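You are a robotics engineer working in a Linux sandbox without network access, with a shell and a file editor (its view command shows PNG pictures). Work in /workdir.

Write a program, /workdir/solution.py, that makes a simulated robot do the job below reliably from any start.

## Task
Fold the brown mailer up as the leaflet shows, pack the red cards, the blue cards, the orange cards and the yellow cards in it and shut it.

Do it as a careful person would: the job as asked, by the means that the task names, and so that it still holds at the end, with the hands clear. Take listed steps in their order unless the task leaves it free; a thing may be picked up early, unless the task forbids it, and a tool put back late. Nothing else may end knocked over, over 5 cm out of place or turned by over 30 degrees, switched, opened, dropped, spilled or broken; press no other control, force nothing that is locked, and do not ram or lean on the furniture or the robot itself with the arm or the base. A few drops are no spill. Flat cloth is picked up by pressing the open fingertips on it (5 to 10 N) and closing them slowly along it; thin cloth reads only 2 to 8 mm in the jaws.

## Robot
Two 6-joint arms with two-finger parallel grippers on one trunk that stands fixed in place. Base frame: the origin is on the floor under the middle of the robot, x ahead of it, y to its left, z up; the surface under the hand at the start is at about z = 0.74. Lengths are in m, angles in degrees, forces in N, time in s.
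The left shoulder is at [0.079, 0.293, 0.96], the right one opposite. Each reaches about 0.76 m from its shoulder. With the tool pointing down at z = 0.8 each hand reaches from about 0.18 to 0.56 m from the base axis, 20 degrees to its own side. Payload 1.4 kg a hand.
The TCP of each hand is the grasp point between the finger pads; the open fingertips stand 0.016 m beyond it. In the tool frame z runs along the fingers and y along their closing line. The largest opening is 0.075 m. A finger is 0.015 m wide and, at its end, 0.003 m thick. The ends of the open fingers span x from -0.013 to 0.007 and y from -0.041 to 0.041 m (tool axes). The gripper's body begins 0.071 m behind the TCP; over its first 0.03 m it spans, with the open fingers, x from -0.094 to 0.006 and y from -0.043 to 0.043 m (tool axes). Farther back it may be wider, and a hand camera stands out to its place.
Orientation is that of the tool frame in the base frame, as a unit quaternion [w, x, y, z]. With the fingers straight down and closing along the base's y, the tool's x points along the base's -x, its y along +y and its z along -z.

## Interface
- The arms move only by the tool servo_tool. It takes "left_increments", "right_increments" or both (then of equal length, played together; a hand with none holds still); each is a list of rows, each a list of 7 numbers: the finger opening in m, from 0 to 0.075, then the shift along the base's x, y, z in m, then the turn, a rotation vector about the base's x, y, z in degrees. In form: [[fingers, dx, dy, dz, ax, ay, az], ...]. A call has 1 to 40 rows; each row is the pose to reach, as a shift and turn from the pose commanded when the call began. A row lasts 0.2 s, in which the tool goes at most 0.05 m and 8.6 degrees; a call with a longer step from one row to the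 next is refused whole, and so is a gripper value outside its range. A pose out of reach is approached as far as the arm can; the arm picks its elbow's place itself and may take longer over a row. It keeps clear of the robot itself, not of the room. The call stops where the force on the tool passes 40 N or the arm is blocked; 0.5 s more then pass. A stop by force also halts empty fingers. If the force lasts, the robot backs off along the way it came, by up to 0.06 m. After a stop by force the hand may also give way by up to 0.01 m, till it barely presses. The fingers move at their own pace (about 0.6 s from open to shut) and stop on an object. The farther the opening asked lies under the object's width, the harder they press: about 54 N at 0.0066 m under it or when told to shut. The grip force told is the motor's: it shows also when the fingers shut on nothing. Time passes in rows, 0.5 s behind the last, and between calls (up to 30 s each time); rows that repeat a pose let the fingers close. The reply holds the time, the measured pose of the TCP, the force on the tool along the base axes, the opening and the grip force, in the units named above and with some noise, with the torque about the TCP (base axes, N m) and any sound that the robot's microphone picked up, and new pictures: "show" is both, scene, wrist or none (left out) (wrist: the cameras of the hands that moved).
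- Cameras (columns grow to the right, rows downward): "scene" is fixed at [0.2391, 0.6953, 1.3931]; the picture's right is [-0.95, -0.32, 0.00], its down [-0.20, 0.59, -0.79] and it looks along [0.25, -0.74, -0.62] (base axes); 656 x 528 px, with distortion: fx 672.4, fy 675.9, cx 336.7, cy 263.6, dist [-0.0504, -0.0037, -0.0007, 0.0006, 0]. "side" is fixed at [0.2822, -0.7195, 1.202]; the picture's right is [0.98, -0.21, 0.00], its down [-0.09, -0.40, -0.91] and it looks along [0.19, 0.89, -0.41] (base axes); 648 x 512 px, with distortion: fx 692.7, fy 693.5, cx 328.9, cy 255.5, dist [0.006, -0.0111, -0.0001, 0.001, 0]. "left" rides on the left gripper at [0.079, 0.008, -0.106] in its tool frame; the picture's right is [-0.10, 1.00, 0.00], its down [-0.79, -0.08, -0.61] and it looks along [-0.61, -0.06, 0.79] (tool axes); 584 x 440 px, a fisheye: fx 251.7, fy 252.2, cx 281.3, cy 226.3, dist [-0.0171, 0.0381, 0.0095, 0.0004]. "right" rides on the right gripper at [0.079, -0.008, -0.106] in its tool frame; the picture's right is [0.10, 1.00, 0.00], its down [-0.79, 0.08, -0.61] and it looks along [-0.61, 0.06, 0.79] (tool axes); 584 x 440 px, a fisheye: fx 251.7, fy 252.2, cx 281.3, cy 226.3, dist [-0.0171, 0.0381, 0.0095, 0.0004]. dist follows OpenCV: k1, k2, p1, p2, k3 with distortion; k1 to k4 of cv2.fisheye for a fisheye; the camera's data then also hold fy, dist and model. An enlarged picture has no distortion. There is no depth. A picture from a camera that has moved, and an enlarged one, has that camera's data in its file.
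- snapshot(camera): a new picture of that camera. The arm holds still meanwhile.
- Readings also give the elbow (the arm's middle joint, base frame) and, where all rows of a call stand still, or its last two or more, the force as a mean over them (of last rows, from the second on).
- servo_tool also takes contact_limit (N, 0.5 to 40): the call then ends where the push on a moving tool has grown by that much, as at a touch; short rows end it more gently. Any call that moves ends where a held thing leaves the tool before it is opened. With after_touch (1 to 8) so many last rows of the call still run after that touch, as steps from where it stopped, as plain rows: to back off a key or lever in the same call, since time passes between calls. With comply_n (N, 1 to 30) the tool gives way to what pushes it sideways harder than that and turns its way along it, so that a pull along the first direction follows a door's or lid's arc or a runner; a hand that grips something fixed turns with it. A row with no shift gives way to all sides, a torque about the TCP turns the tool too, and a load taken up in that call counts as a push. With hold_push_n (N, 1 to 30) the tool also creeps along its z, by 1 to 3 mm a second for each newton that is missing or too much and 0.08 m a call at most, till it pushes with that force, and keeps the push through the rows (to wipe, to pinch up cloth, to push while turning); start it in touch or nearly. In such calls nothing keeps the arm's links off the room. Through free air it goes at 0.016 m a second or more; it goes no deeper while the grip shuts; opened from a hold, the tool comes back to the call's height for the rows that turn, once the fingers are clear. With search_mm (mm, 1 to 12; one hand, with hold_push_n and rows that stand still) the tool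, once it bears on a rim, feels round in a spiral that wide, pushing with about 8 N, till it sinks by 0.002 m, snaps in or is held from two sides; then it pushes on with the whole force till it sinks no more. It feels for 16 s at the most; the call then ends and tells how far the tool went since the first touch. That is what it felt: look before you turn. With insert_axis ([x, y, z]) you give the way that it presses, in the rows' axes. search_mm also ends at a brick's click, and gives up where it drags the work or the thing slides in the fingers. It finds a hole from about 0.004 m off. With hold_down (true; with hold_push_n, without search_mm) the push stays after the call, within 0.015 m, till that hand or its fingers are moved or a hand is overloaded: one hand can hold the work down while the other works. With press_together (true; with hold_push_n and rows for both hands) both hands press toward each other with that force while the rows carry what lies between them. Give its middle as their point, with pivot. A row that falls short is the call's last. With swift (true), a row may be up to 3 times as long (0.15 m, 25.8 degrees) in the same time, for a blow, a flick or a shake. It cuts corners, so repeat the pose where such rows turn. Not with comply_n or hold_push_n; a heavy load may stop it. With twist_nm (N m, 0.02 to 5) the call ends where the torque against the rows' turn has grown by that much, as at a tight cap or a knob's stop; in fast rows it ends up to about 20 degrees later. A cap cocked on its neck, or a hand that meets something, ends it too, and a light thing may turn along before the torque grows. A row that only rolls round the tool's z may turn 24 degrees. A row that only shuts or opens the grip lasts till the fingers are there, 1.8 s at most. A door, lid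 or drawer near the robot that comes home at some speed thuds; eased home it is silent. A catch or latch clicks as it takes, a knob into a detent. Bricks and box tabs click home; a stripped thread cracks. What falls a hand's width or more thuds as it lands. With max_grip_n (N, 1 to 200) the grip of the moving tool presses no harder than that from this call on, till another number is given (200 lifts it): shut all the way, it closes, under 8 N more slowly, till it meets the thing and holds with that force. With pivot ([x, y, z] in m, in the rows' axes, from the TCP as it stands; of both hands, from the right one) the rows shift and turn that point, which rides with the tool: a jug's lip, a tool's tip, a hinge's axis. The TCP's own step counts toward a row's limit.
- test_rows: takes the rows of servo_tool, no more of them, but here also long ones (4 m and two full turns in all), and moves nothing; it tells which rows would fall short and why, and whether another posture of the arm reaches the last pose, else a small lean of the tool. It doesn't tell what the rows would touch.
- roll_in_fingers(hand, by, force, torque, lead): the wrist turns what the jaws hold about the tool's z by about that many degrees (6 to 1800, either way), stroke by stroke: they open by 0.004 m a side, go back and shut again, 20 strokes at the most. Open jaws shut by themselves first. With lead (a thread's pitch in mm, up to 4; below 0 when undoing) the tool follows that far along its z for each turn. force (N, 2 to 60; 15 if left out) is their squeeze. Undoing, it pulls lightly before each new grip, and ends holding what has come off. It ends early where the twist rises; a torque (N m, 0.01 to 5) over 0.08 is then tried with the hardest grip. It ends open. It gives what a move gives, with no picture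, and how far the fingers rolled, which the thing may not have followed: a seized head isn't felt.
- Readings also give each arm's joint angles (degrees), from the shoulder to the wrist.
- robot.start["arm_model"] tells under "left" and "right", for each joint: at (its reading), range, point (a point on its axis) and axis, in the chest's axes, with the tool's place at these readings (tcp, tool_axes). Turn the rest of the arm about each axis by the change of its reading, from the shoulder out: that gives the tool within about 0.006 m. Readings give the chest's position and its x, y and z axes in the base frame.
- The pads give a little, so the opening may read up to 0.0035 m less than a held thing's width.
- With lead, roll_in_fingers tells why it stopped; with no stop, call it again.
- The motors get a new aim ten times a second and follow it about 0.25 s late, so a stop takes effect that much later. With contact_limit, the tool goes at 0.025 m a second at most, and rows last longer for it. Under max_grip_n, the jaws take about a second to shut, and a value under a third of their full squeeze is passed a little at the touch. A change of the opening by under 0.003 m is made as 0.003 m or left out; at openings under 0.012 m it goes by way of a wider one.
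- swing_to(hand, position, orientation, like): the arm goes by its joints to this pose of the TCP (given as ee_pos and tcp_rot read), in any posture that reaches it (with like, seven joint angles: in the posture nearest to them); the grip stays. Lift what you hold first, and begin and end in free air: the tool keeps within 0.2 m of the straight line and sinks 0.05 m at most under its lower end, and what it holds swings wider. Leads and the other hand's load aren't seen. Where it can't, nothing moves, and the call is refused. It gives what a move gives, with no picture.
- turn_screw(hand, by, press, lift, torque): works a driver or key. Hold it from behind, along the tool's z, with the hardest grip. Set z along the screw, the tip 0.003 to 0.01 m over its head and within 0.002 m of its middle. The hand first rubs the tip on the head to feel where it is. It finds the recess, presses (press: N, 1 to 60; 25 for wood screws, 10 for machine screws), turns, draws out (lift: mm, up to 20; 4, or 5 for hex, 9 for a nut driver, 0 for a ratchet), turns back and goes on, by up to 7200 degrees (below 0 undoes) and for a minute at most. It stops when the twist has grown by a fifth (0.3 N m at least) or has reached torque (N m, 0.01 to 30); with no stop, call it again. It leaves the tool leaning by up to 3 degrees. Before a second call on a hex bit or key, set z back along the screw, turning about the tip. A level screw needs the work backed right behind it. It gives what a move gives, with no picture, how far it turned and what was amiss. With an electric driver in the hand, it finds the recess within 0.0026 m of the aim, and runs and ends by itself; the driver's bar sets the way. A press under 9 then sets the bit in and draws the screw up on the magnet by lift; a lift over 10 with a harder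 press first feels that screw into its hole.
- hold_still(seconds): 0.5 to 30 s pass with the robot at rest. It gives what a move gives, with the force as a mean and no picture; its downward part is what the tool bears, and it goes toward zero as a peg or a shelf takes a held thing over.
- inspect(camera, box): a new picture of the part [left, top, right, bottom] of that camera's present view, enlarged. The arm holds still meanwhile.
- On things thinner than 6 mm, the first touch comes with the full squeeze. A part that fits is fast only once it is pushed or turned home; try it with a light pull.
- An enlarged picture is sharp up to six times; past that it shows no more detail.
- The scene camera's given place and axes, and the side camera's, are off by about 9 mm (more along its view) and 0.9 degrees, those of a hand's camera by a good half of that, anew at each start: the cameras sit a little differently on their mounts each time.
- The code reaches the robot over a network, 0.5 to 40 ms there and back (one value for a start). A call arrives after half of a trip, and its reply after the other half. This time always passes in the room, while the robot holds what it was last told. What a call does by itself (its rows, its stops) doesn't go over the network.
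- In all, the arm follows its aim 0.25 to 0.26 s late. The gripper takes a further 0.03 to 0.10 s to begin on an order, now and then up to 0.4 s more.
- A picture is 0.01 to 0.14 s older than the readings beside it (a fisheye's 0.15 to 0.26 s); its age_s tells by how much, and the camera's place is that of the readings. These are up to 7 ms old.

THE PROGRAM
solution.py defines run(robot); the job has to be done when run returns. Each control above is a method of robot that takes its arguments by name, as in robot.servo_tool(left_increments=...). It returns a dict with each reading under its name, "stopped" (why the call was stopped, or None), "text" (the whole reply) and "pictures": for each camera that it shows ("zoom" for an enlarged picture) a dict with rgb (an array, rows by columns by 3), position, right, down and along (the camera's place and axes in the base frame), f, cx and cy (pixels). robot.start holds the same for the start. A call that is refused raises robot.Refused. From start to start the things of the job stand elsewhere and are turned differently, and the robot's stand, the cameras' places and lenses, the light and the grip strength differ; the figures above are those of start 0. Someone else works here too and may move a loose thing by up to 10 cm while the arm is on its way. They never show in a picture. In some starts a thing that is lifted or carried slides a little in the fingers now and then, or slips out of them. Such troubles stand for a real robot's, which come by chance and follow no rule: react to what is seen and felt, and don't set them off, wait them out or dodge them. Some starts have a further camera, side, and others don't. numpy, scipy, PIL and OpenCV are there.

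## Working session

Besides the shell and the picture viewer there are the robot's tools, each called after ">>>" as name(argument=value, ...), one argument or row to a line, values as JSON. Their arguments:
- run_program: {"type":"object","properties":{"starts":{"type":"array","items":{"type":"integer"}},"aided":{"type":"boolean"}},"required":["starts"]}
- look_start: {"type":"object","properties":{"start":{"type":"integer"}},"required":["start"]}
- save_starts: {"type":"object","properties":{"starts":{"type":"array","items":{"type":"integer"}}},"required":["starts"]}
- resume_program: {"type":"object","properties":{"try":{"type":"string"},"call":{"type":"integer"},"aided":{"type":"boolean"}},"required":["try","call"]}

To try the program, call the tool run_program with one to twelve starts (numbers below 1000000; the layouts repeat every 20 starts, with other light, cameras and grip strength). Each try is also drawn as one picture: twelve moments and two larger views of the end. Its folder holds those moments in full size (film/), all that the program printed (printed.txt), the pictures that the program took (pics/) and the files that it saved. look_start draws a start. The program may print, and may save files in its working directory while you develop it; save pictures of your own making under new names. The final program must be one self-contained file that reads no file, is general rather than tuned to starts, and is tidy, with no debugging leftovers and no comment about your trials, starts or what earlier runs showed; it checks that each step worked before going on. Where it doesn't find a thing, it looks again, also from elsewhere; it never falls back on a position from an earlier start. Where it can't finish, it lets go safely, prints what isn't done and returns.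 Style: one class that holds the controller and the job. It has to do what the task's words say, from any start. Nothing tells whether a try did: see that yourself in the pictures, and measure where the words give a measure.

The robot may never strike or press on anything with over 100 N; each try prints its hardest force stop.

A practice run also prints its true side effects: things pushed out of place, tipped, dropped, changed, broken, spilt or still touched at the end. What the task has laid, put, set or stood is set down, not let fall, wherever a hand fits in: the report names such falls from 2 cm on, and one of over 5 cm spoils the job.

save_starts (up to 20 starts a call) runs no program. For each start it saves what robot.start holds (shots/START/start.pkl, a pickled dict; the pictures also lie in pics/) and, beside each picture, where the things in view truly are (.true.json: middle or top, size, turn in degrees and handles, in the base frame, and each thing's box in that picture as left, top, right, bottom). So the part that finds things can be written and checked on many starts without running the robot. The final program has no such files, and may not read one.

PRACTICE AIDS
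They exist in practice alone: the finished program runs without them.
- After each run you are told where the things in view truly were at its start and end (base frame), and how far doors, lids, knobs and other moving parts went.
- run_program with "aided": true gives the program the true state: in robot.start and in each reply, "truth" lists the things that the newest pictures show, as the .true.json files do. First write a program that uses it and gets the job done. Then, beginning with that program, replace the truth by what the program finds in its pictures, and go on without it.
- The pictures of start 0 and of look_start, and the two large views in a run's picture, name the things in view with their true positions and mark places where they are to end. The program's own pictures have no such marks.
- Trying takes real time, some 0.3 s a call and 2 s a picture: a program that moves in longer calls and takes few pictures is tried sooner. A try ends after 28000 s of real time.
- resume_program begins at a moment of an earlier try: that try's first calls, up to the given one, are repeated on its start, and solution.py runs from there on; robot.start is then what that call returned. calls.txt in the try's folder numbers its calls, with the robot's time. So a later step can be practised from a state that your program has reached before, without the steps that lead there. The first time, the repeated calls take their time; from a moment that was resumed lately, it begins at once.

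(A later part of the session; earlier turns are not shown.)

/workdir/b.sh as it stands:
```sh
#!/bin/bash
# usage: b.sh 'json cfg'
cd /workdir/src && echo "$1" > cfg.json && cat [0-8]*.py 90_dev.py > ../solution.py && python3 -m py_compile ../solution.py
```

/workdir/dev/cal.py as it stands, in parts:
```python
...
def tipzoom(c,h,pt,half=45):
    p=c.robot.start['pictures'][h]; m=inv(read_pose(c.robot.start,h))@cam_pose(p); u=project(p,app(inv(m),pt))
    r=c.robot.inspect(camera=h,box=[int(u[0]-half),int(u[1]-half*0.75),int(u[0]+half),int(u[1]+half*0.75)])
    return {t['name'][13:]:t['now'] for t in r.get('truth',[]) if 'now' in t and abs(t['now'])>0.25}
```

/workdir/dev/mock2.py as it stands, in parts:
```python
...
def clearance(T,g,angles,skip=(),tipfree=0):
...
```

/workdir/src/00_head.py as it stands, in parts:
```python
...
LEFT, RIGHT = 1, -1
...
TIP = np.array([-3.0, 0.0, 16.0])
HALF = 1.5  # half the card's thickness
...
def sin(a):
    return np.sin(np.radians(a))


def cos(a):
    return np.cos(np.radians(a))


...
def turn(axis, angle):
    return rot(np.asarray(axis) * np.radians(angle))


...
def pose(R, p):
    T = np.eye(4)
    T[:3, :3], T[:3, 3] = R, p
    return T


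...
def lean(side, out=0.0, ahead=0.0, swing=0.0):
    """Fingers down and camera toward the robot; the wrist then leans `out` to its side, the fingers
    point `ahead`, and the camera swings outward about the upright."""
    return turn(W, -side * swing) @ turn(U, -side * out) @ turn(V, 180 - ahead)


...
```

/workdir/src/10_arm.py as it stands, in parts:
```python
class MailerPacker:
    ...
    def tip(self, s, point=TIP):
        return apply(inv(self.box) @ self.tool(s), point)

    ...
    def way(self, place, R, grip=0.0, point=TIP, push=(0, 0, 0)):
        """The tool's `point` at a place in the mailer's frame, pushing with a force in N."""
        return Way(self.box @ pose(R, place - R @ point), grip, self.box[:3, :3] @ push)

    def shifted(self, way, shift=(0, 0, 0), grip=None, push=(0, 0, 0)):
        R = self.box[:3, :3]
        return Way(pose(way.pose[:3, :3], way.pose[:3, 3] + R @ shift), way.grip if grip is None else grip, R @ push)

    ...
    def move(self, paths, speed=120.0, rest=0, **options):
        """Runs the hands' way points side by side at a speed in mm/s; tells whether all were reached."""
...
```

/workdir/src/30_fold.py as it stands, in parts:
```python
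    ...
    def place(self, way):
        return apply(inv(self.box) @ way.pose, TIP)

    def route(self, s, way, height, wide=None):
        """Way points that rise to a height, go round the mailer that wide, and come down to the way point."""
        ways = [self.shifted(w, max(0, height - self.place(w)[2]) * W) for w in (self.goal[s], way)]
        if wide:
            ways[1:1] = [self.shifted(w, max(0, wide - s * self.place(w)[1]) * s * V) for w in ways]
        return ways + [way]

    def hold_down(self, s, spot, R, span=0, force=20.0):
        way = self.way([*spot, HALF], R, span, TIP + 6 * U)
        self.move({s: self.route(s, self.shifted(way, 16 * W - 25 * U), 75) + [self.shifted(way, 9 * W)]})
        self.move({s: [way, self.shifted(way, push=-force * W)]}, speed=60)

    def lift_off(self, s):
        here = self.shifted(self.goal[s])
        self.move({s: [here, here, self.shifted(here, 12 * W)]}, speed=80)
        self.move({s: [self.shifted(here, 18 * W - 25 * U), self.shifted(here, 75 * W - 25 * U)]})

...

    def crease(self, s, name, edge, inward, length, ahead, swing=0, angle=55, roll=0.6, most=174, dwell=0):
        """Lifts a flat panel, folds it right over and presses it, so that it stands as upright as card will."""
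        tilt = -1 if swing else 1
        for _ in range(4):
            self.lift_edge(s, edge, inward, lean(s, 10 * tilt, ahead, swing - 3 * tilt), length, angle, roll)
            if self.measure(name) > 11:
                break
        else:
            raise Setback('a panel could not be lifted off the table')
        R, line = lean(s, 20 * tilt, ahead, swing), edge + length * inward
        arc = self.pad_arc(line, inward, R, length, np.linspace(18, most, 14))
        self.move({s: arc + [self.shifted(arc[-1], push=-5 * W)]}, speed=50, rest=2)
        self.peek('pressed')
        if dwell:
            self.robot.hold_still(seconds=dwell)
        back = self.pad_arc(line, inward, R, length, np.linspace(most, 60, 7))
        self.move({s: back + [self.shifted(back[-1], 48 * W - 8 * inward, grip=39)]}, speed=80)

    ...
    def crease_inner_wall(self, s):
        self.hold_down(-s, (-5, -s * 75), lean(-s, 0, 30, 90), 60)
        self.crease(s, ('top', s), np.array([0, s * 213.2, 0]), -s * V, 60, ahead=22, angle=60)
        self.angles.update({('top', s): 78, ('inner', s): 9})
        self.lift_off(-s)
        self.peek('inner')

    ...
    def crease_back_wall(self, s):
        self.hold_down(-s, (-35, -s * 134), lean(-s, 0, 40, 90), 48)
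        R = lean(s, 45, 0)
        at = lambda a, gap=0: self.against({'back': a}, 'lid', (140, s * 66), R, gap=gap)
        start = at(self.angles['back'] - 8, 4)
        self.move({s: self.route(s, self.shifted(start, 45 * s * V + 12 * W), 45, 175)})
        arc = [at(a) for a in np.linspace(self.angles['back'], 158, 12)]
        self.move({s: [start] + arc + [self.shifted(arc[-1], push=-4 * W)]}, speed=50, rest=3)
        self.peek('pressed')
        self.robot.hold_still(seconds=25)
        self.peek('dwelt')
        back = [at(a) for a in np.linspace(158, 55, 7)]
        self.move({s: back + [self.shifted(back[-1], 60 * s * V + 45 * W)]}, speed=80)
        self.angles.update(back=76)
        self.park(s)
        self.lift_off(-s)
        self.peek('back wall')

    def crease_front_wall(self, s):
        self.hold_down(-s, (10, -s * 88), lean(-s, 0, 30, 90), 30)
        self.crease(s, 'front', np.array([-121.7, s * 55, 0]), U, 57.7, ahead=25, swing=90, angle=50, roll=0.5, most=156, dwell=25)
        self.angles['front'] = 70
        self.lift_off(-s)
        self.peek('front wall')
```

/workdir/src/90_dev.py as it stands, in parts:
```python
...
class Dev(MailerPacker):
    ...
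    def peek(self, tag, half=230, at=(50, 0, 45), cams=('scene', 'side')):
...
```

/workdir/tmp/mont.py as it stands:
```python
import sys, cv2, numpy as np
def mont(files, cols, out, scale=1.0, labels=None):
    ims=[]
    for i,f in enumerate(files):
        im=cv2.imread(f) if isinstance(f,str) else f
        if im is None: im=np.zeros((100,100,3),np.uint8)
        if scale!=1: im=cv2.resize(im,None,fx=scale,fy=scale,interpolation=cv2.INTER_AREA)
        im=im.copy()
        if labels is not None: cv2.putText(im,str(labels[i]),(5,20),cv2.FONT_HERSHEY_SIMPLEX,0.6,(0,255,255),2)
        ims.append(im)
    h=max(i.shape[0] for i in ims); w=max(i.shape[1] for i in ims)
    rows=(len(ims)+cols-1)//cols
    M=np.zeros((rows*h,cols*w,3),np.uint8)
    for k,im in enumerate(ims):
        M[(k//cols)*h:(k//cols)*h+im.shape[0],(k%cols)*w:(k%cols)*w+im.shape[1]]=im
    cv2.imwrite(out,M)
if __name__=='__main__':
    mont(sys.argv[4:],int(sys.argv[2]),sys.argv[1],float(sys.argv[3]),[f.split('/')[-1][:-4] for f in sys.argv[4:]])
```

```bash
cd /workdir; python3 - <<'E'
p='/workdir/src/30_fold.py'; s=open(p).read()
s=s.replace("self.hold_down(-s, (10, -s * 88), lean(-s, 0, 30, 90), 30)","self.hold_down(-s, (32, -s * 38), lean(-s, 0, 36, 90), 44)")
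s=s.replace("np.array([-121.7, s * 55, 0])","np.array([-121.7, s * 24, 0])").replace("dwell=25)","dwell=25, aside=45 * s * V)").replace("dwell=0):","dwell=0, aside=0):").replace("edge + length * inward\n","edge + length * inward + aside\n").replace("self.angles['front'] = 70","self.angles['front'] = 76")
s=s.replace("self.hold_down(-s, (-5, -s * 75), lean(-s, 0, 30, 90), 60)","self.hold_down(-s, (-10, -s * 50), lean(-s, 0, 20, 90), 36, slant=12)")
s=s.replace("span=0, force=20.0):","span=0, slant=20, force=20.0):").replace("self.shifted(way, 16 * W - 25 * U), 75) + [self.shifted(way, 9 * W)]})","self.shifted(way, 16 * W - slant * U), 75) + [self.shifted(way, 9 * W)]})")
s=s.replace("def lift_off(self, s):","def lift_off(self, s, slant=12):").replace("18 * W - 25 * U","18 * W - slant * U").replace("75 * W - 25 * U","75 * W - slant * U")
s=s.replace("self.hold_down(-s, (-35, -s * 134), lean(-s, 0, 40, 90), 48)","self.hold_down(-s, (-22, -s * 134), lean(-s, 0, 40, 90), 30, slant=0)")
open(p,'w').write(s)
E
./b.sh '{"cal":14,"resume":["025_start14","wings"],"before":["j.crease_wing(RIGHT)","j.crease_wing(LEFT)"],"steps":["j.swing_lid(LEFT)","j.locate()","@lid","j.slide(pose(np.eye(3),[395,10,j.box[2,3]]))","j.locate()","j.crease_front_wall(LEFT)","j.locate()","@front","j.crease_back_wall(LEFT)","j.locate()","@back","j.crease_inner_wall(RIGHT)","j.crease_inner_wall(LEFT)","j.park(1,-1)","j.locate()","@inner"]}'; python3 dev/mock2.py 14
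cat > tmp/c1.py <<'E'
exec(open('/workdir/dev/mock2.py').read().split("if __name__")[0])
def T(place,R,pt=TIP+6*U): return pose(R,np.array(place)-R@pt)
A={('wing',1):82,('wing',-1):82,'front':76}
for a in (60,136,150):
    print(a,clearance(T((-22,-134,1.5),lean(-1,0,40,90)),30,{**A,'back':a}))
A.update({'back':32})
for a in (0,140,150): print(a,clearance(T((32,-38,1.5),lean(-1,0,36,90)),44,{**A,'front':a}))
E
python3 tmp/c1.py
```

```text
dry run done: 80 calls 213 s
60 (np.float64(21.756482187333503), (('front ear', -1), (-14, 30, -30)))
136 (np.float64(21.756482187333503), (('front ear', -1), (-14, 30, -30)))
150 (np.float64(18.39691917822625), (('back ear', -1), (-20, -21, -2)))
0 (np.float64(6.096360641600984), ('back', (4, -24, 16)))
140 (np.float64(6.096360641600984), ('back', (4, -24, 16)))
150 (np.float64(6.096360641600984), ('back', (4, -24, 16)))!! 14 call 12 ['crease_wing:381', 'hold_down:315'] {'card right': (4, ('7/8', (('wing', -1), (-8, -19, -39))))}
!! 14 call 69 ['crease_inner_wall:388', 'hold_down:315'] {'card right': (3, ('8/19', (('wing', -1), (-85, -41, -48)))), 'arms': (-20, ('16/19', (8, 14)))}
```

```bash
cd /workdir; python3 - <<'E'
p='/workdir/src/30_fold.py'; s=open(p).read()
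s=s.replace("""self.shifted(here, 75 * W - slant * U)]})""","""above, self.shifted(above, max(0, 130 - s * self.place(here)[1]) * s * V)]})""")
s=s.replace("""        self.move({s: [self.shifted(here, 18""","""        above = self.shifted(here, 75 * W - slant * U)
        self.move({s: [self.shifted(here, 18""")
open(p,'w').write(s)
E
./b.sh "$(cat src/cfg.json)"; python3 dev/mock2.py 14
```

```text
dry run done: 80 calls 216 s!! 14 call 12 ['crease_wing:382', 'hold_down:315'] {'card right': (4, ('7/8', (('wing', -1), (-8, -19, -39))))}
!! 14 call 69 ['crease_inner_wall:389', 'hold_down:315'] {'card right': (3, ('8/19', (('wing', -1), (-85, -41, -48))))}
```

>>> resume_program(
  try="025_start14",
  call=37,
  aided=true,
)

```text
start 14: the program crashed; ended at 156 s after 52 calls; force stops 0; side effects: mailer is still touched; picture: runs/027_start14/film.png
truly, at the start (base frame, m): brown mailer middle [0.387, -0.012, 0.741], turned -91.0 degrees; red cards middle [0.493, 0.213, 0.749], turned 0.0 degrees; brown mailer inside top [0.391, -0.012, 0.743], turned -91.0 degrees; blue cards middle [0.595, -0.2, 0.749], turned 2.0 degrees; orange cards middle [0.585, 0.191, 0.749], turned 10.0 degrees; yellow cards middle [0.673, -0.243, 0.749], turned -17.0 degrees; pink ticket roll middle [0.288, -0.433, 0.755], turned -65.0 degrees; pink ticket roll middle [0.36, -0.432, 0.755], turned -15.0 degrees; pink ticket roll middle [0.422, -0.388, 0.755], turned 10.0 degrees; pink ticket roll middle [0.284, -0.36, 0.755], turned -90.0 degrees; pink ticket roll middle [0.356, -0.358, 0.755], turned -40.0 degrees; peg stand middle [0.547, -0.39, 0.767], turned -90.0 degrees; brown mailer right inner wall middle [0.384, -0.198, 0.741], turned to 0.0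 degrees (shut 90.0, open 0.0); brown mailer left inner wall middle [0.391, 0.175, 0.741], turned to 0.0 degrees (shut 90.0, open 0.0); brown mailer right wall top middle [0.385, -0.167, 0.741], turned to 0.0 degrees (shut 90.0, open 0.0); brown mailer left wall top middle [0.39, 0.143, 0.741], turned to 0.0 degrees (shut 90.0, open 0.0)
truly, at the end (base frame, m): brown mailer middle [0.399, 0.011, 0.741], turned -88.0 degrees; red cards middle [0.493, 0.213, 0.749], turned 0.0 degrees; brown mailer inside top [0.403, 0.011, 0.743], turned -88.0 degrees; blue cards middle [0.595, -0.2, 0.749], turned 2.0 degrees; orange cards middle [0.585, 0.191, 0.749], turned 10.0 degrees; yellow cards middle [0.673, -0.243, 0.749], turned -17.0 degrees; brown mailer front wall middle [0.306, 0.008, 0.742], turned to 0.3 degrees (shut 90.0, open 0.0); brown mailer back wall middle [0.491, 0.014, 0.746], turned to 9.5 degrees (shut 90.0, open 0.0); brown mailer right outer wall middle [0.403, -0.111, 0.742], turned to 0.0 degrees (shut 90.0, open 0.0); brown mailer right back ear middle [0.494, -0.104, 0.747], turned to 1.2 degrees (shut 90.0, open 0.0); brown mailer left front ear middle [0.303, 0.127, 0.742], turned to 0.1 degrees (shut 90.0, open 0.0); brown mailer right wall top middle [0.404, -0.144, 0.742], turned to 0.3 degrees (shut 90.0, open 0.0); brown mailer right front ear middle [0.311, -0.11, 0.742], turned to 1.1 degrees (shut 90.0, open 0.0); brown mailer right inner wall middle [0.405, -0.175, 0.742], turned to 0.0 degrees (shut 90.0, open 0.0); brown mailer left outer wall middle [0.394, 0.134, 0.742], turned to 0.2 degrees (shut 90.0, open 0.0); brown mailer right lid wing middle [0.579, -0.068, 0.789], turned to 81.1 degrees (shut 90.0, open 0.0)
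truly, parts that move: brown mailer right inner wall turns from 90 (shut) to 0 (open) degrees: 0 at the start, 0 to 0 on the way, 0 at the end; brown mailer left inner wall turns from 90 (shut) to 0 (open) degrees: 0 at the start, -0.2 to 0 on the way, -0.2 at the end; brown mailer right wall top turns from 90 (shut) to 0 (open) degrees: 0 at the start, 0 to 5.2 on the way, 0.3 at the end; brown mailer left wall top turns from 90 (shut) to 0 (open) degrees: 0 at the start, -0.3 to 0 on the way, -0.3 at the end; brown mailer right lid wing turns from 90 (shut) to 0 (open) degrees: 81 at the start, 81 to 81.1 on the way, 81.1 at the end; brown mailer left lid wing turns from 90 (shut) to 0 (open) degrees: 92.5 at the start, 78.2 to 92.5 on the way, 92.4 at the end; brown mailer lid turns from 90 (shut) to 0 (open) degrees: 0 at the start, 0 to 21 on the way, 6.7 at the end; brown mailer tuck flap turns from 90 (shut) to 0 (open) degrees: 0.1 at the start, 0.1 to 0.1 on the way, 0.1 at the end
wing grip 2.6
#44 t86 swung: back 33 beR 2 feR 4 lid 21 oR 4 tR 5 wL 78 off [-49.5   4.4   0. ] 16.8 tilt 9
#51 t95 lid: back 10 beR 1 feR 1 lid 7 wL 92 off [-22.9  16.4   0. ] 7.4 tilt 0
#53 t95 locate: back 10 beR 1 feR 1 lid 7 wL 92 off [-22.9  16.4   0. ] 7.4 tilt 0
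== checkpoint lid call 53
#59 t105 locate: beR 1 feR 1 off [-5.9  1.2  0. ] 2.2 tilt 0
edge 1.9 -29.6 radius 9.1 angle 39.6
#68 t124 measure: back 10 beR 1 feR 1 wR 81 off [-0.2  0.2  0. ] 0.1 tilt 0
edge 1.6 -3.7 radius 0.4 angle 63.2
#75 t134 measure: back 10 beR 1 feR 1 wR 81 off [-0.2  0.2  0. ] 0.1 tilt 0
edge 1.6 -3.7 radius -0.6 angle 62.7
#82 t145 measure: back 10 beR 1 feR 1 wR 81 off [0. 0. 0.] -0.0 tilt 0
edge 1.5 -4.1 radius 0.6 angle 63.2
#89 t156 measure: back 10 beR 1 feR 1 wR 81 off [0.4 0.  0. ] -0.1 tilt 0
Traceback (most recent call last):
  File "solution.py", line 534, in run
    else: exec(step, env)
          ~~~~^^^^^^^^^^^
  File "<string>", line 1, in <module>
  File "solution.py", line 447, in crease_front_wall
    self.crease(s, 'front', np.array([-121.7, s * 24, 0]), U, 57.7, ahead=25, swing=90, angle=50, roll=0.5, most=156, dwell=25, aside=45 * s * V)
    ~~~~~~~~~~~^^^^^^^^^^^^^^^^^^^^^^^^^^^^^^^^^^^^^^^^^^^^^^^^^^^^^^^^^^^^^^^^^^^^^^^^^^^^^^^^^^^^^^^^^^^^^^^^^^^^^^^^^^^^^^^^^^^^^^^^^^^^^^^^^^
  File "solution.py", line 371, in crease
    raise Setback('a panel could not be lifted off the table')
<run_path>.Setback: a panel could not be lifted off the table
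```

```bash
cd /workdir; ls runs/027_start14/pics | grep zoom.png | tr '\n' ' '; python3 tmp/mont.py tmp/m1.png 2 1.0 $(ls runs/027_start14/pics/*zoom.png | head -2) $(ls runs/027_start14/pics/*zoom.png | tail -2); sed -n 36,50p runs/027_start14/calls.txt | cut -c1-200
```

```text
050_zoom.png 059_zoom.png 060_zoom.png 067_zoom.png 068_zoom.png 069_zoom.png 070_zoom.png 077_zoom.png 078_zoom.png 089_zoom.png 090_zoom.png 097_zoom.png 098_zoom.png 105_zoom.png 106_zoom.png 113_zoom.png 114_zoom.png 36 69.2 s inspect
37 69.3 s inspect
38 73.5 s servo_tool
39 75.0 s servo_tool
40 77.2 s servo_tool
41 80.9 s servo_tool
42 86.5 s servo_tool
43 86.5 s inspect
44 86.6 s inspect
45 89.3 s servo_tool
46 90.7 s servo_tool
47 91.8 s servo_tool
48 93.4 s servo_tool
49 94.9 s servo_tool
50 95.0 s inspect
```

View /workdir/tmp/m1.png

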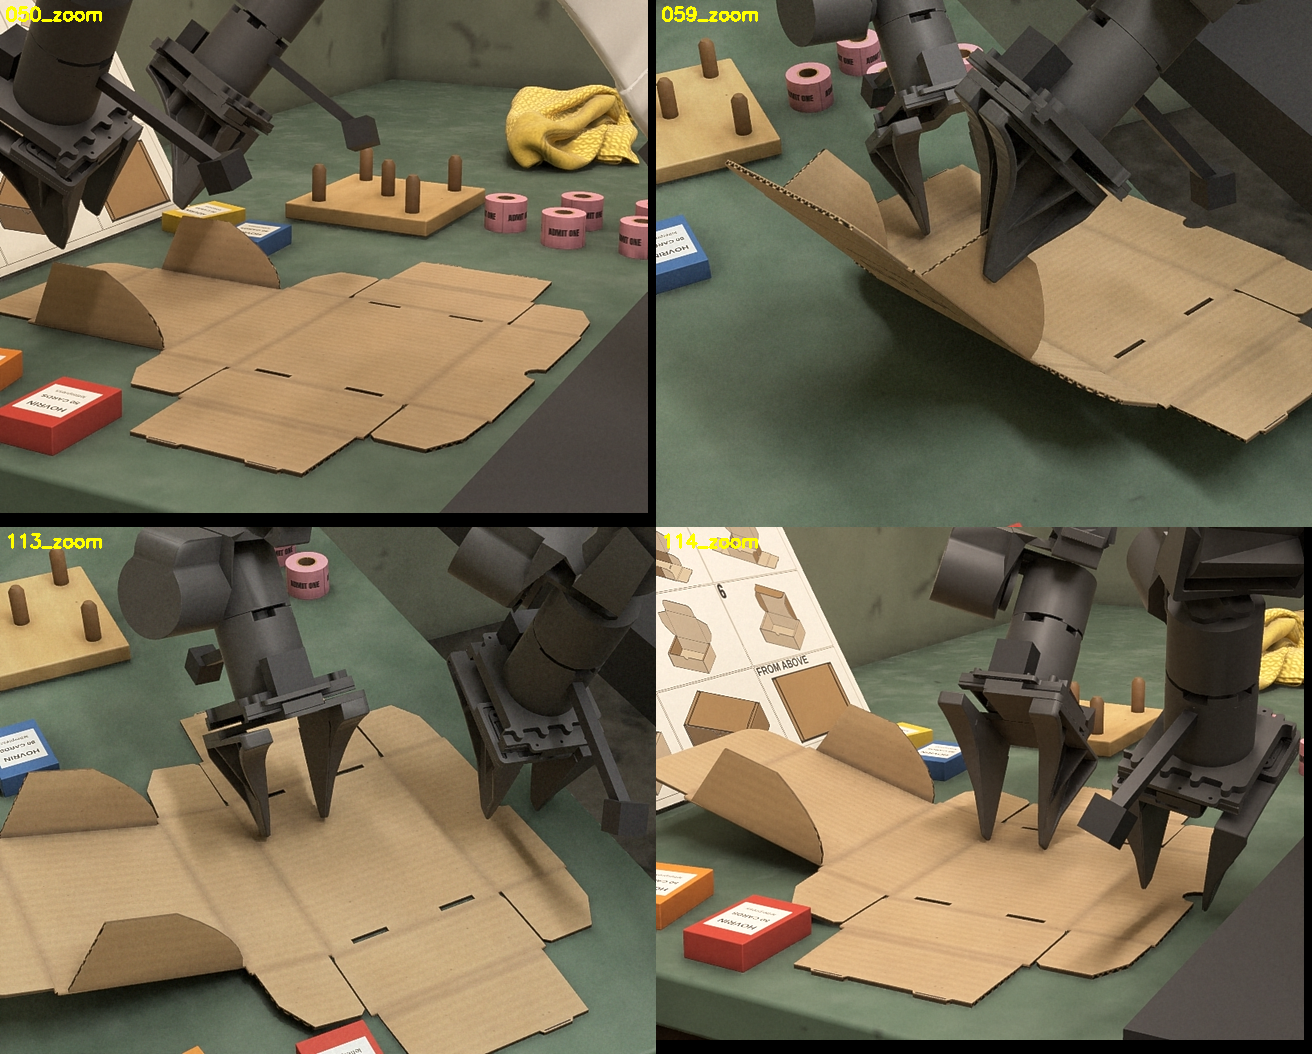

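```bash
cd /workdir; python3 - <<'E'
s=open('src/x1.txt').read()
s=s[:s.index('def trial')]+'''def trial(s,tilt,ahead,F,sw,steps=(6,12,16),roll=0.5,g=40,L=57.7):
    inward=U; edge=np.array([-121.7,s*30,0])
    R=lean(s,-tilt,ahead,90+sw); pad=TIP-V*g/2*np.sign(inward@R[:,1])+U*6
    at=lambda out,up,push=(0,0,0),a=0: j.way(edge-out*inward+up*W,turn(V,a)@R,g,pad,push)
    j.move({s:[at(8,10)]})
    j.move({s:[at(8,-HALF),at(8,-HALF,-4*W)]},speed=25,rest=2); fl=j.tip(s,pad)[2]
    j.move({s:[at(0,fl,-2.5*W),at(0,fl,F*inward-1.5*W)]},speed=30,rest=2); t0=j.tip(s,pad); out=[]; reach=(edge-t0)@inward
    if reach>-12:
      for a in steps:
        j.move({s:at(-2-L*(1-cos(a)),fl+L*sin(a),F*(cos(a/2)*inward-sin(a/2)*W)+1.5*W,roll*a)},speed=30); d=j.tip(s,pad)-t0; out.append('%.0f/%.1f'%(np.degrees(np.arctan2(d[2],L-d@inward)),np.hypot(d[2],L-d@inward)-L))
        out.append(tipzoom(s,pad,45).get('front wall'))
    j.move({s:[at(0,14),at(12,14)]},speed=60)
    print(j.robot.n,tilt,ahead,F,sw,'fl %.1f reach %.1f'%(fl,reach),*out)
s=LEFT
j.hold_down(-s,(32,-s*30),lean(-s,0,36,90),44,force=28)
j.move({s:j.route(s,j.way((-130,30,12),lean(s,-10,25,93),40),75)})
for a in ((10,25,6,3),(10,38,6,3),(16,38,6,3),(10,38,6,10),(10,38,9,3),(10,25,9,3),(16,25,9,10)): trial(s,*a)
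j.peek('end')
'''
open('src/x1.txt','w').write(s)
E
./b.sh '{"cal":14,"resume":["027_start14","lid"],"steps":["j.slide(pose(np.eye(3),[395,10,j.box[2,3]]))","j.locate()","exec(open(\"/workdir/src/x1.txt\").read())"]}'
```

```text
(no output)
```

>>> resume_program(
  try="027_start14",
  call=53,
  aided=true,
)

```text
start 14: the program ran to its end; ended at 177 s after 81 calls; force stops 0; side effects: mailer is still touched; picture: runs/028_start14/film.png
truly, at the start (base frame, m): brown mailer middle [0.387, -0.012, 0.741], turned -91.0 degrees; red cards middle [0.493, 0.213, 0.749], turned 0.0 degrees; brown mailer inside top [0.391, -0.012, 0.743], turned -91.0 degrees; blue cards middle [0.595, -0.2, 0.749], turned 2.0 degrees; orange cards middle [0.585, 0.191, 0.749], turned 10.0 degrees; yellow cards middle [0.673, -0.243, 0.749], turned -17.0 degrees; pink ticket roll middle [0.288, -0.433, 0.755], turned -65.0 degrees; pink ticket roll middle [0.36, -0.432, 0.755], turned -15.0 degrees; pink ticket roll middle [0.422, -0.388, 0.755], turned 10.0 degrees; pink ticket roll middle [0.284, -0.36, 0.755], turned -90.0 degrees; pink ticket roll middle [0.356, -0.358, 0.755], turned -40.0 degrees; peg stand middle [0.547, -0.39, 0.767], turned -90.0 degrees; brown mailer right inner wall middle [0.384, -0.198, 0.741], turned to 0.0 degrees (shut 90.0, open 0.0); brown mailer left inner wall middle [0.391, 0.175, 0.741], turned to 0.0 degrees (shut 90.0, open 0.0); brown mailer right wall top middle [0.385, -0.167, 0.741], turned to 0.0 degrees (shut 90.0, open 0.0); brown mailer left wall top middle [0.39, 0.143, 0.741], turned to 0.0 degrees (shut 90.0, open 0.0)
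truly, at the end (base frame, m): brown mailer middle [0.399, 0.012, 0.741], turned -89.0 degrees; red cards middle [0.493, 0.213, 0.749], turned 0.0 degrees; brown mailer inside top [0.403, 0.012, 0.743], turned -89.0 degrees; blue cards middle [0.595, -0.2, 0.749], turned 2.0 degrees; orange cards middle [0.585, 0.191, 0.749], turned 10.0 degrees; yellow cards middle [0.673, -0.243, 0.749], turned -17.0 degrees; brown mailer front wall middle [0.306, 0.01, 0.742], turned to 0.0 degrees (shut 90.0, open 0.0); brown mailer back wall middle [0.491, 0.014, 0.746], turned to 9.5 degrees (shut 90.0, open 0.0); brown mailer right outer wall middle [0.401, -0.111, 0.742], turned to 0.1 degrees (shut 90.0, open 0.0); brown mailer left front ear middle [0.304, 0.128, 0.742], turned to 0.1 degrees (shut 90.0, open 0.0); brown mailer right back ear middle [0.493, -0.105, 0.747], turned to 1.2 degrees (shut 90.0, open 0.0); brown mailer right wall top middle [0.402, -0.143, 0.742], turned to 0.3 degrees (shut 90.0, open 0.0); brown mailer right front ear middle [0.31, -0.109, 0.742], turned to 1.1 degrees (shut 90.0, open 0.0); brown mailer left outer wall middle [0.396, 0.134, 0.742], turned to 0.2 degrees (shut 90.0, open 0.0); brown mailer right inner wall middle [0.403, -0.175, 0.742], turned to 0.0 degrees (shut 90.0, open 0.0); brown mailer lid middle [0.58, 0.016, 0.768], turned to 6.2 degrees (shut 90.0, open 0.0)
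truly, parts that move: brown mailer right inner wall turns from 90 (shut) to 0 (open) degrees: 0 at the start, 0 to 0 on the way, 0 at the end; brown mailer left inner wall turns from 90 (shut) to 0 (open) degrees: 0 at the start, -0.2 to 0 on the way, -0.2 at the end; brown mailer right wall top turns from 90 (shut) to 0 (open) degrees: 0 at the start, 0 to 5.2 on the way, 0.3 at the end; brown mailer left wall top turns from 90 (shut) to 0 (open) degrees: 0 at the start, -0.3 to 0 on the way, -0.2 at the end; brown mailer right lid wing turns from 90 (shut) to 0 (open) degrees: 81 at the start, 81 to 81.1 on the way, 81.1 at the end; brown mailer left lid wing turns from 90 (shut) to 0 (open) degrees: 92.5 at the start, 78.2 to 92.5 on the way, 92.4 at the end; brown mailer lid turns from 90 (shut) to 0 (open) degrees: 0 at the start, 0 to 21 on the way, 6.2 at the end; brown mailer tuck flap turns from 90 (shut) to 0 (open) degrees: 0.1 at the start, 0.1 to 0.1 on the way, 0.1 at the end
#59 t104 locate: beR 1 feR 1 off [-7.3  2.1  0. ] 2.0 tilt 0
72 10 25 6 3 fl 1.8 reach -3.9 5/-1.2 5.2 52/-26.9 None 66/-26.2 None
82 10 38 6 3 fl 2.0 reach -5.0 4/-1.0 3.7 44/-24.1 None 71/-25.4 None
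92 16 38 6 3 fl 2.7 reach 2.6 68/-30.4 None 79/-25.8 None 82/-23.2 None
102 10 38 6 10 fl 1.9 reach -5.4 5/-0.8 4.7 47/-24.9 None 71/-25.3 None
112 10 38 9 3 fl 2.2 reach -7.2 4/-1.0 3.8 8/-1.0 8.8 88/-23.5 None
122 10 25 9 3 fl 1.7 reach -6.6 6/-1.2 5.4 10/-1.2 10.4 92/-25.6 None
132 16 25 9 10 fl 2.2 reach -6.6 4/-1.0 3.8 9/-1.0 9.4 84/-24.7 None
#134 t177 end: back 10 beR 1 feR 1 lid 6 off [ 1.7 -0.4  0. ] -0.5 tilt 0
```

```bash
cd /workdir; ls; wc -l src/*; cat b.sh; cat src/cfg.json; cat src/00_head.py
```

```text
__pycache__
b.sh
dev
mk.sh
pics
runs
shots
solution.py
src
start0
tmp
  146 src/00_head.py
  154 src/10_arm.py
  151 src/30_fold.py
   83 src/90_dev.py
    1 src/cfg.json
   24 src/x1.txt
  559 total
#!/bin/bash
# usage: b.sh 'json cfg'
cd /workdir/src && echo "$1" > cfg.json && cat [0-8]*.py 90_dev.py > ../solution.py && python3 -m py_compile ../solution.py
{"cal":14,"resume":["027_start14","lid"],"steps":["j.slide(pose(np.eye(3),[395,10,j.box[2,3]]))","j.locate()","exec(open(\"/workdir/src/x1.txt\").read())"]}
"""Folds a roll-end mailer, packs four packs of cards in it and shuts it.

Lengths are in mm and angles in degrees, except joint angles (radians). The mailer's frame has its
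origin in the middle of the base panel, u toward the lid, v to the left and w up.
"""
from collections import namedtuple

import cv2
import numpy as np
from scipy.optimize import least_squares
from scipy.spatial.transform import Rotation

LEFT, RIGHT = 1, -1
HAND = {LEFT: 'left', RIGHT: 'right'}
JOINTS = [0, 1, 3, 4, 5, 6]
U, V, W = np.eye(3)

SERVO_GIVE = np.radians([0.72, 0.72, 0.72, 5.3, 5.3, 5.3])  # per N m
DRIVE_GIVE = np.radians([0.0, 0.04, 0.14, 0.5, 0.5, 0.5])  # per N m, unseen by the encoders
LINK_WEIGHT = 9.81 * np.array([0.2, 1.47, 0.98, 0.47, 0.40, 0.75])
TIP = np.array([-3.0, 0.0, 16.0])
HALF = 1.5  # half the card's thickness

Way = namedtuple('Way', 'pose grip push')
Panel = namedtuple('Panel', 'parent axis point outline')


def sin(a):
    return np.sin(np.radians(a))


def cos(a):
    return np.cos(np.radians(a))


def unit(v):
    return np.asarray(v, float) / np.linalg.norm(v)


def rot(v):
    return cv2.Rodrigues(np.asarray(v, float))[0]


def turn(axis, angle):
    return rot(np.asarray(axis) * np.radians(angle))


def rotvec(R):
    return Rotation.from_matrix(R).as_rotvec()


def pose(R, p):
    T = np.eye(4)
    T[:3, :3], T[:3, 3] = R, p
    return T


def inv(T):
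    return pose(T[:3, :3].T, -T[:3, :3].T @ T[:3, 3])


def hinge(axis, point, radians):
    R = rot(np.asarray(axis) * radians)
    return pose(R, point - R @ point)


def apply(T, P):
    return np.asarray(P, float) @ T[:3, :3].T + T[:3, 3]


def blend(A, B, t):
    R = rot(t * rotvec(B[:3, :3] @ A[:3, :3].T)) @ A[:3, :3]
    return pose(R, A[:3, 3] + t * (B[:3, 3] - A[:3, 3]))


def lean(side, out=0.0, ahead=0.0, swing=0.0):
    """Fingers down and camera toward the robot; the wrist then leans `out` to its side, the fingers
    point `ahead`, and the camera swings outward about the upright."""
    return turn(W, -side * swing) @ turn(U, -side * out) @ turn(V, 180 - ahead)


def inside(outline, P):
    x, y = P[:, 0, None], P[:, 1, None]
    a, b = outline, np.roll(outline, -1, 0)
    cross = (b[:, 0] - a[:, 0]) * (y - a[:, 1]) / (b[:, 1] - a[:, 1] + 1e-12) + a[:, 0]
    return (((a[:, 1] > y) != (b[:, 1] > y)) & (x < cross)).sum(1) % 2 == 1


def finger_points(grip, which=(1, -1)):
    """Points on the fingers' faces, in the tool's frame."""
    h = np.r_[np.arange(0, 40, 1.0), np.arange(40, 79, 3.0)][:, None]
    back = np.interp(h, [0, 48, 60, 66], [-9, -50, -72, -92])
    x = back + (3.5 - back) * np.linspace(0, 1, 7)
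    thick = np.interp(h, [0, 26, 65], [2.5, 7, 23])
    faces = [np.broadcast_arrays(x, k * (grip / 2 + t), TIP[2] - h) for k in which for t in (0, thick)]
    return np.concatenate([np.stack(f, -1).reshape(-1, 3) for f in faces])


def blank_panels():
    panels = {}

    def add(name, parent, axis, point, outline):
        panels[name] = Panel(parent, axis, np.array(point, float), np.array(outline, float))

    def mirror(points):
        return [(u, -v) for u, v in points][::-1]

    notch = [(-121.7 + 11 * cos(a), 11 * sin(a)) for a in np.linspace(90, -90, 7)]
    corner = [(278 + 20 * cos(a), 57 + 20 * sin(a)) for a in np.linspace(0, 90, 5)] + [(246.6, 77)]
    ear = [(67.3, 90), (120, 90), (117, 126), (104, 148.7), (71, 148.7), (67.3, 145)]
    half = [(61.2, 158.1), (58.5, 213.2), (46, 213.2), (43.5, 216.6), (24, 216.6), (21.5, 213.2)]
    wing = [(124, 82), (240, 82), (224, 130), (177, 130), (160, 122.3), (143, 111), (131, 98)]
    add('base', None, V, (0, 0, 0), [(-64, -93.3), (64, -93.3), (64, 93.3), (-64, 93.3)])
    add('front', 'base', V, (-64, 0, 0), [(-64, -90), (-64, 90), (-121.7, 90)] + notch + [(-121.7, -90)])
    add('back', 'base', -V, (64, 0, 0), [(64, -90), (122.3, -90), (122.3, 90), (64, 90)])
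    add('lid', 'back', -V, (122.3, 0, 0), [(122.3, -82), (246.6, -82), (246.6, 82), (122.3, 82)])
    add('flap', 'lid', -V, (246.6, 0, 0), mirror(corner) + corner)
    for s in HAND:
        for name, parent, v, outline in (
                ('back ear', 'back', 90, ear),
                ('front ear', 'front', 90, [(-u, v) for u, v in ear][::-1]),
                ('outer', 'base', 93.3, [(-65.5, 93.3), (65.5, 93.3), (65.5, 151.3), (-65.5, 151.3)]),
                ('top', ('outer', s), 151.3, [(-61.5, 151.3), (61.5, 151.3), (61.2, 158.1), (-61.2, 158.1)]),
                ('inner', ('top', s), 158.1, half + [(-u, v) for u, v in half][::-1]),
                ('wing', 'lid', 82, wing)):
            add((name, s), parent, s * U, (0, s * v, 0), outline if s > 0 else mirror(outline))
    return panels


PANELS = blank_panels()
SLOTS = [np.array([(a * 20.5, b * 83.7), (a * 47, b * 83.7), (a * 47, b * 88.3), (a * 20.5, b * 88.3)])
         for a in (1, -1) for b in (1, -1)]


def panel_poses(angles):
    """Where each panel's flat coordinates lie in the mailer's frame, for these crease angles."""
    poses = {None: np.eye(4)}
    for name, p in PANELS.items():
        poses[name] = poses[p.parent] @ hinge(p.axis, p.point, np.radians(angles.get(name, 0)))
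    return poses


class Setback(Exception):
    """A step did not work and trying again did not help."""
```

```bash
cd /workdir; cat src/10_arm.py
```

```text
class MailerPacker:
    def __init__(self, robot):
        self.robot = robot
        self.reading = robot.start
        self.arm = {s: self.load_arm(s) for s in HAND}
        self.trim = {s: np.zeros(12) for s in HAND}
        self.aim = {s: self.read_pose(s) for s in HAND}
        self.goal = {s: Way(self.tool(s), 1000 * self.reading[HAND[s] + '_grip_width'], np.zeros(3)) for s in HAND}
        self.box = np.eye(4)
        self.angles = {}
        self.heard = []

    # ---- Kinematics ----

    def load_arm(self, s):
        start = self.robot.start
        model = start['arm_model'][HAND[s]]
        chest = pose(np.array(start['chest axes']).T, 1000 * np.array(start['chest position']))
        axes = Rotation.from_matrix(np.array(model['tool_axes']).T).as_matrix()
        return dict(at=np.radians(model['at'])[JOINTS], range=np.radians(model['range'])[JOINTS],
                    point=apply(chest, 1000 * np.array(model['point'])[JOINTS]),
                    axis=np.array([unit(model['axis'][i]) for i in JOINTS]) @ chest[:3, :3].T,
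                    tool=chest @ pose(axes, 1000 * np.array(model['tcp'])))

    def chain(self, s, q):
        """The tool's pose, and a point on and the axis of each joint."""
        arm, T, points, axes = self.arm[s], np.eye(4), [], []
        for point, axis, angle in zip(arm['point'], arm['axis'], q - arm['at']):
            points.append(T[:3, :3] @ point + T[:3, 3])
            axes.append(T[:3, :3] @ axis)
            T = T @ hinge(axis, point, angle)
        return T @ arm['tool'], np.array(points), np.array(axes)

    def solve(self, s, target, q):
        """The joint angles near q that put the tool at the target, and whether they do."""
        q = np.array(q, float)
        for _ in range(50):
            T, points, axes = self.chain(s, q)
            error = np.r_[(target[:3, 3] - T[:3, 3]) / 1000, rotvec(target[:3, :3] @ T[:3, :3].T)]
            if np.abs(error).max() < 2e-5:
                break
            J = np.vstack([np.cross(axes, T[:3, 3] - points).T / 1000, axes.T])
            step = np.linalg.solve(J.T @ J + 1e-5 * np.eye(6), J.T @ error)
            q += step * min(1, 0.4 / np.abs(step).max())
        return q, np.abs(error).max() < 1e-3

    def weight_torque(self, s, q):
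        T, P, axes = self.chain(s, q)
        centres = np.array([P[1], *(P[1:5] + P[2:6]) / 2, apply(T, [-35, 0, -100])])
        arms = np.array([LINK_WEIGHT[i:] @ (centres[i:] - P[i]) for i in range(6)]) / 1000
        return axes[:, 1] * arms[:, 0] - axes[:, 0] * arms[:, 1]

    def slack(self, s, q):
        """How far the joints truly lie from their readings."""
        return self.trim[s][:6] + (DRIVE_GIVE + self.trim[s][6:]) * self.weight_torque(s, q)

    def read_pose(self, s):
        w, x, y, z = self.reading[HAND[s] + '_tcp_rot']
        return pose(Rotation.from_quat([x, y, z, w]).as_matrix(), 1000 * np.array(self.reading[HAND[s] + '_ee_pos']))

    def joints(self, s):
        return self.solve(s, self.read_pose(s), np.radians(self.reading[HAND[s] + '_joint angles'])[JOINTS])[0]

    def tool(self, s):
        q = self.joints(s)
        return self.chain(s, q + self.slack(s, q))[0]

    def tip(self, s, point=TIP):
        return apply(inv(self.box) @ self.tool(s), point)

    def opening(self, s):
        return 1000 * self.reading[HAND[s] + '_grip_width']

    # ---- Motion ----

    def way(self, place, R, grip=0.0, point=TIP, push=(0, 0, 0)):
        """The tool's `point` at a place in the mailer's frame, pushing with a force in N."""
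        return Way(self.box @ pose(R, place - R @ point), grip, self.box[:3, :3] @ push)

    def shifted(self, way, shift=(0, 0, 0), grip=None, push=(0, 0, 0)):
        R = self.box[:3, :3]
        return Way(pose(way.pose[:3, :3], way.pose[:3, 3] + R @ shift), way.grip if grip is None else grip, R @ push)

    def command(self, s, way, q):
        """The pose to ask for so that the soft arm reaches the way point and pushes as it says."""
        q, _ = self.solve(s, way.pose, q)
        T, points, axes = self.chain(s, q)
        torque = np.cross(axes, apply(T, TIP) - points) @ way.push / 1000
        return self.chain(s, q - self.slack(s, q) + (SERVO_GIVE + DRIVE_GIVE) * torque)[0], q

    def move(self, paths, speed=120.0, rest=0, **options):
        """Runs the hands' way points side by side at a speed in mm/s; tells whether all were reached."""
        paths = {s: [self.goal[s]] + (p if isinstance(p, list) else [p]) for s, p in paths.items()}
        rows = {s: [] for s in paths}
        q = {s: self.joints(s) for s in paths}
        for i in range(1, max(map(len, paths.values()))):
            legs = {s: (p[min(i - 1, len(p) - 1)], p[min(i, len(p) - 1)]) for s, p in paths.items()}
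            count = max(self.row_count(a, b, speed) for a, b in legs.values())
            for s, (a, b) in legs.items():
                for t in np.arange(1, count + 1) / count:
                    way = Way(blend(a.pose, b.pose, t), a.grip + t * (b.grip - a.grip), a.push + t * (b.push - a.push))
                    aim, q[s] = self.command(s, way, q[s])
                    rows[s].append((aim, way.grip))
        for s in paths:
            rows[s] += rows[s][-1:] * rest
            self.goal[s] = paths[s][-1]
        return self.play(rows, options)

    @staticmethod
    def row_count(a, b, speed):
        shift = np.linalg.norm(b.pose[:3, 3] - a.pose[:3, 3]) + 2 * np.linalg.norm(b.push - a.push)
        angle = np.degrees(np.linalg.norm(rotvec(b.pose[:3, :3] @ a.pose[:3, :3].T)))
        return max(1, int(np.ceil(max(5 * shift / speed, angle / min(7, speed / 8), 1.5 * abs(b.grip - a.grip) / speed))))

    def play(self, rows, options):
        rows = self.limit_steps(rows)
        for first in range(0, len(next(iter(rows.values()))), 40):
            increments = {}
            for s, path in rows.items():
                start, part = self.aim[s], path[first:first + 40]
                increments[HAND[s] + '_increments'] = [
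                    np.r_[np.clip(grip, 0, 75) / 1000, (T[:3, 3] - start[:3, 3]) / 1000,
                          np.degrees(rotvec(T[:3, :3] @ start[:3, :3].T))].tolist() for T, grip in part]
                self.aim[s] = part[-1][0]
            self.reading = self.robot.servo_tool(**increments, **options)
            text = self.reading['text']
            self.heard += [line for line in text.split('\n') if 'click' in line]
            if self.reading['stopped'] or 'short by' in text:
                for s in rows:
                    self.aim[s] = self.read_pose(s)
                    self.goal[s] = Way(self.tool(s), self.goal[s].grip, np.zeros(3))
                return False
        return True

    def limit_steps(self, rows):
        """Splits the rows that are longer than the robot takes."""
        last, split = {s: self.aim[s] for s in rows}, {s: [] for s in rows}
        for row in zip(*rows.values()):
            steps = [inv(last[s]) @ T for s, (T, _) in zip(rows, row)]
            count = int(max(max(np.linalg.norm(D[:3, 3]) / 45, np.linalg.norm(rotvec(D[:3, :3])) / 0.14) for D in steps)) + 1
            for s, (T, grip) in zip(rows, row):
                split[s] += [(blend(last[s], T, (i + 1) / count), grip) for i in range(count)]
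                last[s] = T
        return split

    def against(self, angles, panel, spot, R, grip=0.0, finger=(1, -1), gap=0.0):
        """The way point with the fingertip behind a spot of a panel's outer face, as deep as lets the
        finger just touch the panel."""
        T = panel_poses(angles)[panel]
        point = TIP + V * np.mean(finger) * grip / 2
        points = (finger_points(grip, finger) - point) @ R.T @ T[:3, :3] + [*spot, 0]
        depth = points[inside(PANELS[panel].outline, points), 2].max(initial=0)
        return self.way(apply(T, [*spot, -HALF - depth - gap]), R, grip, point)
```

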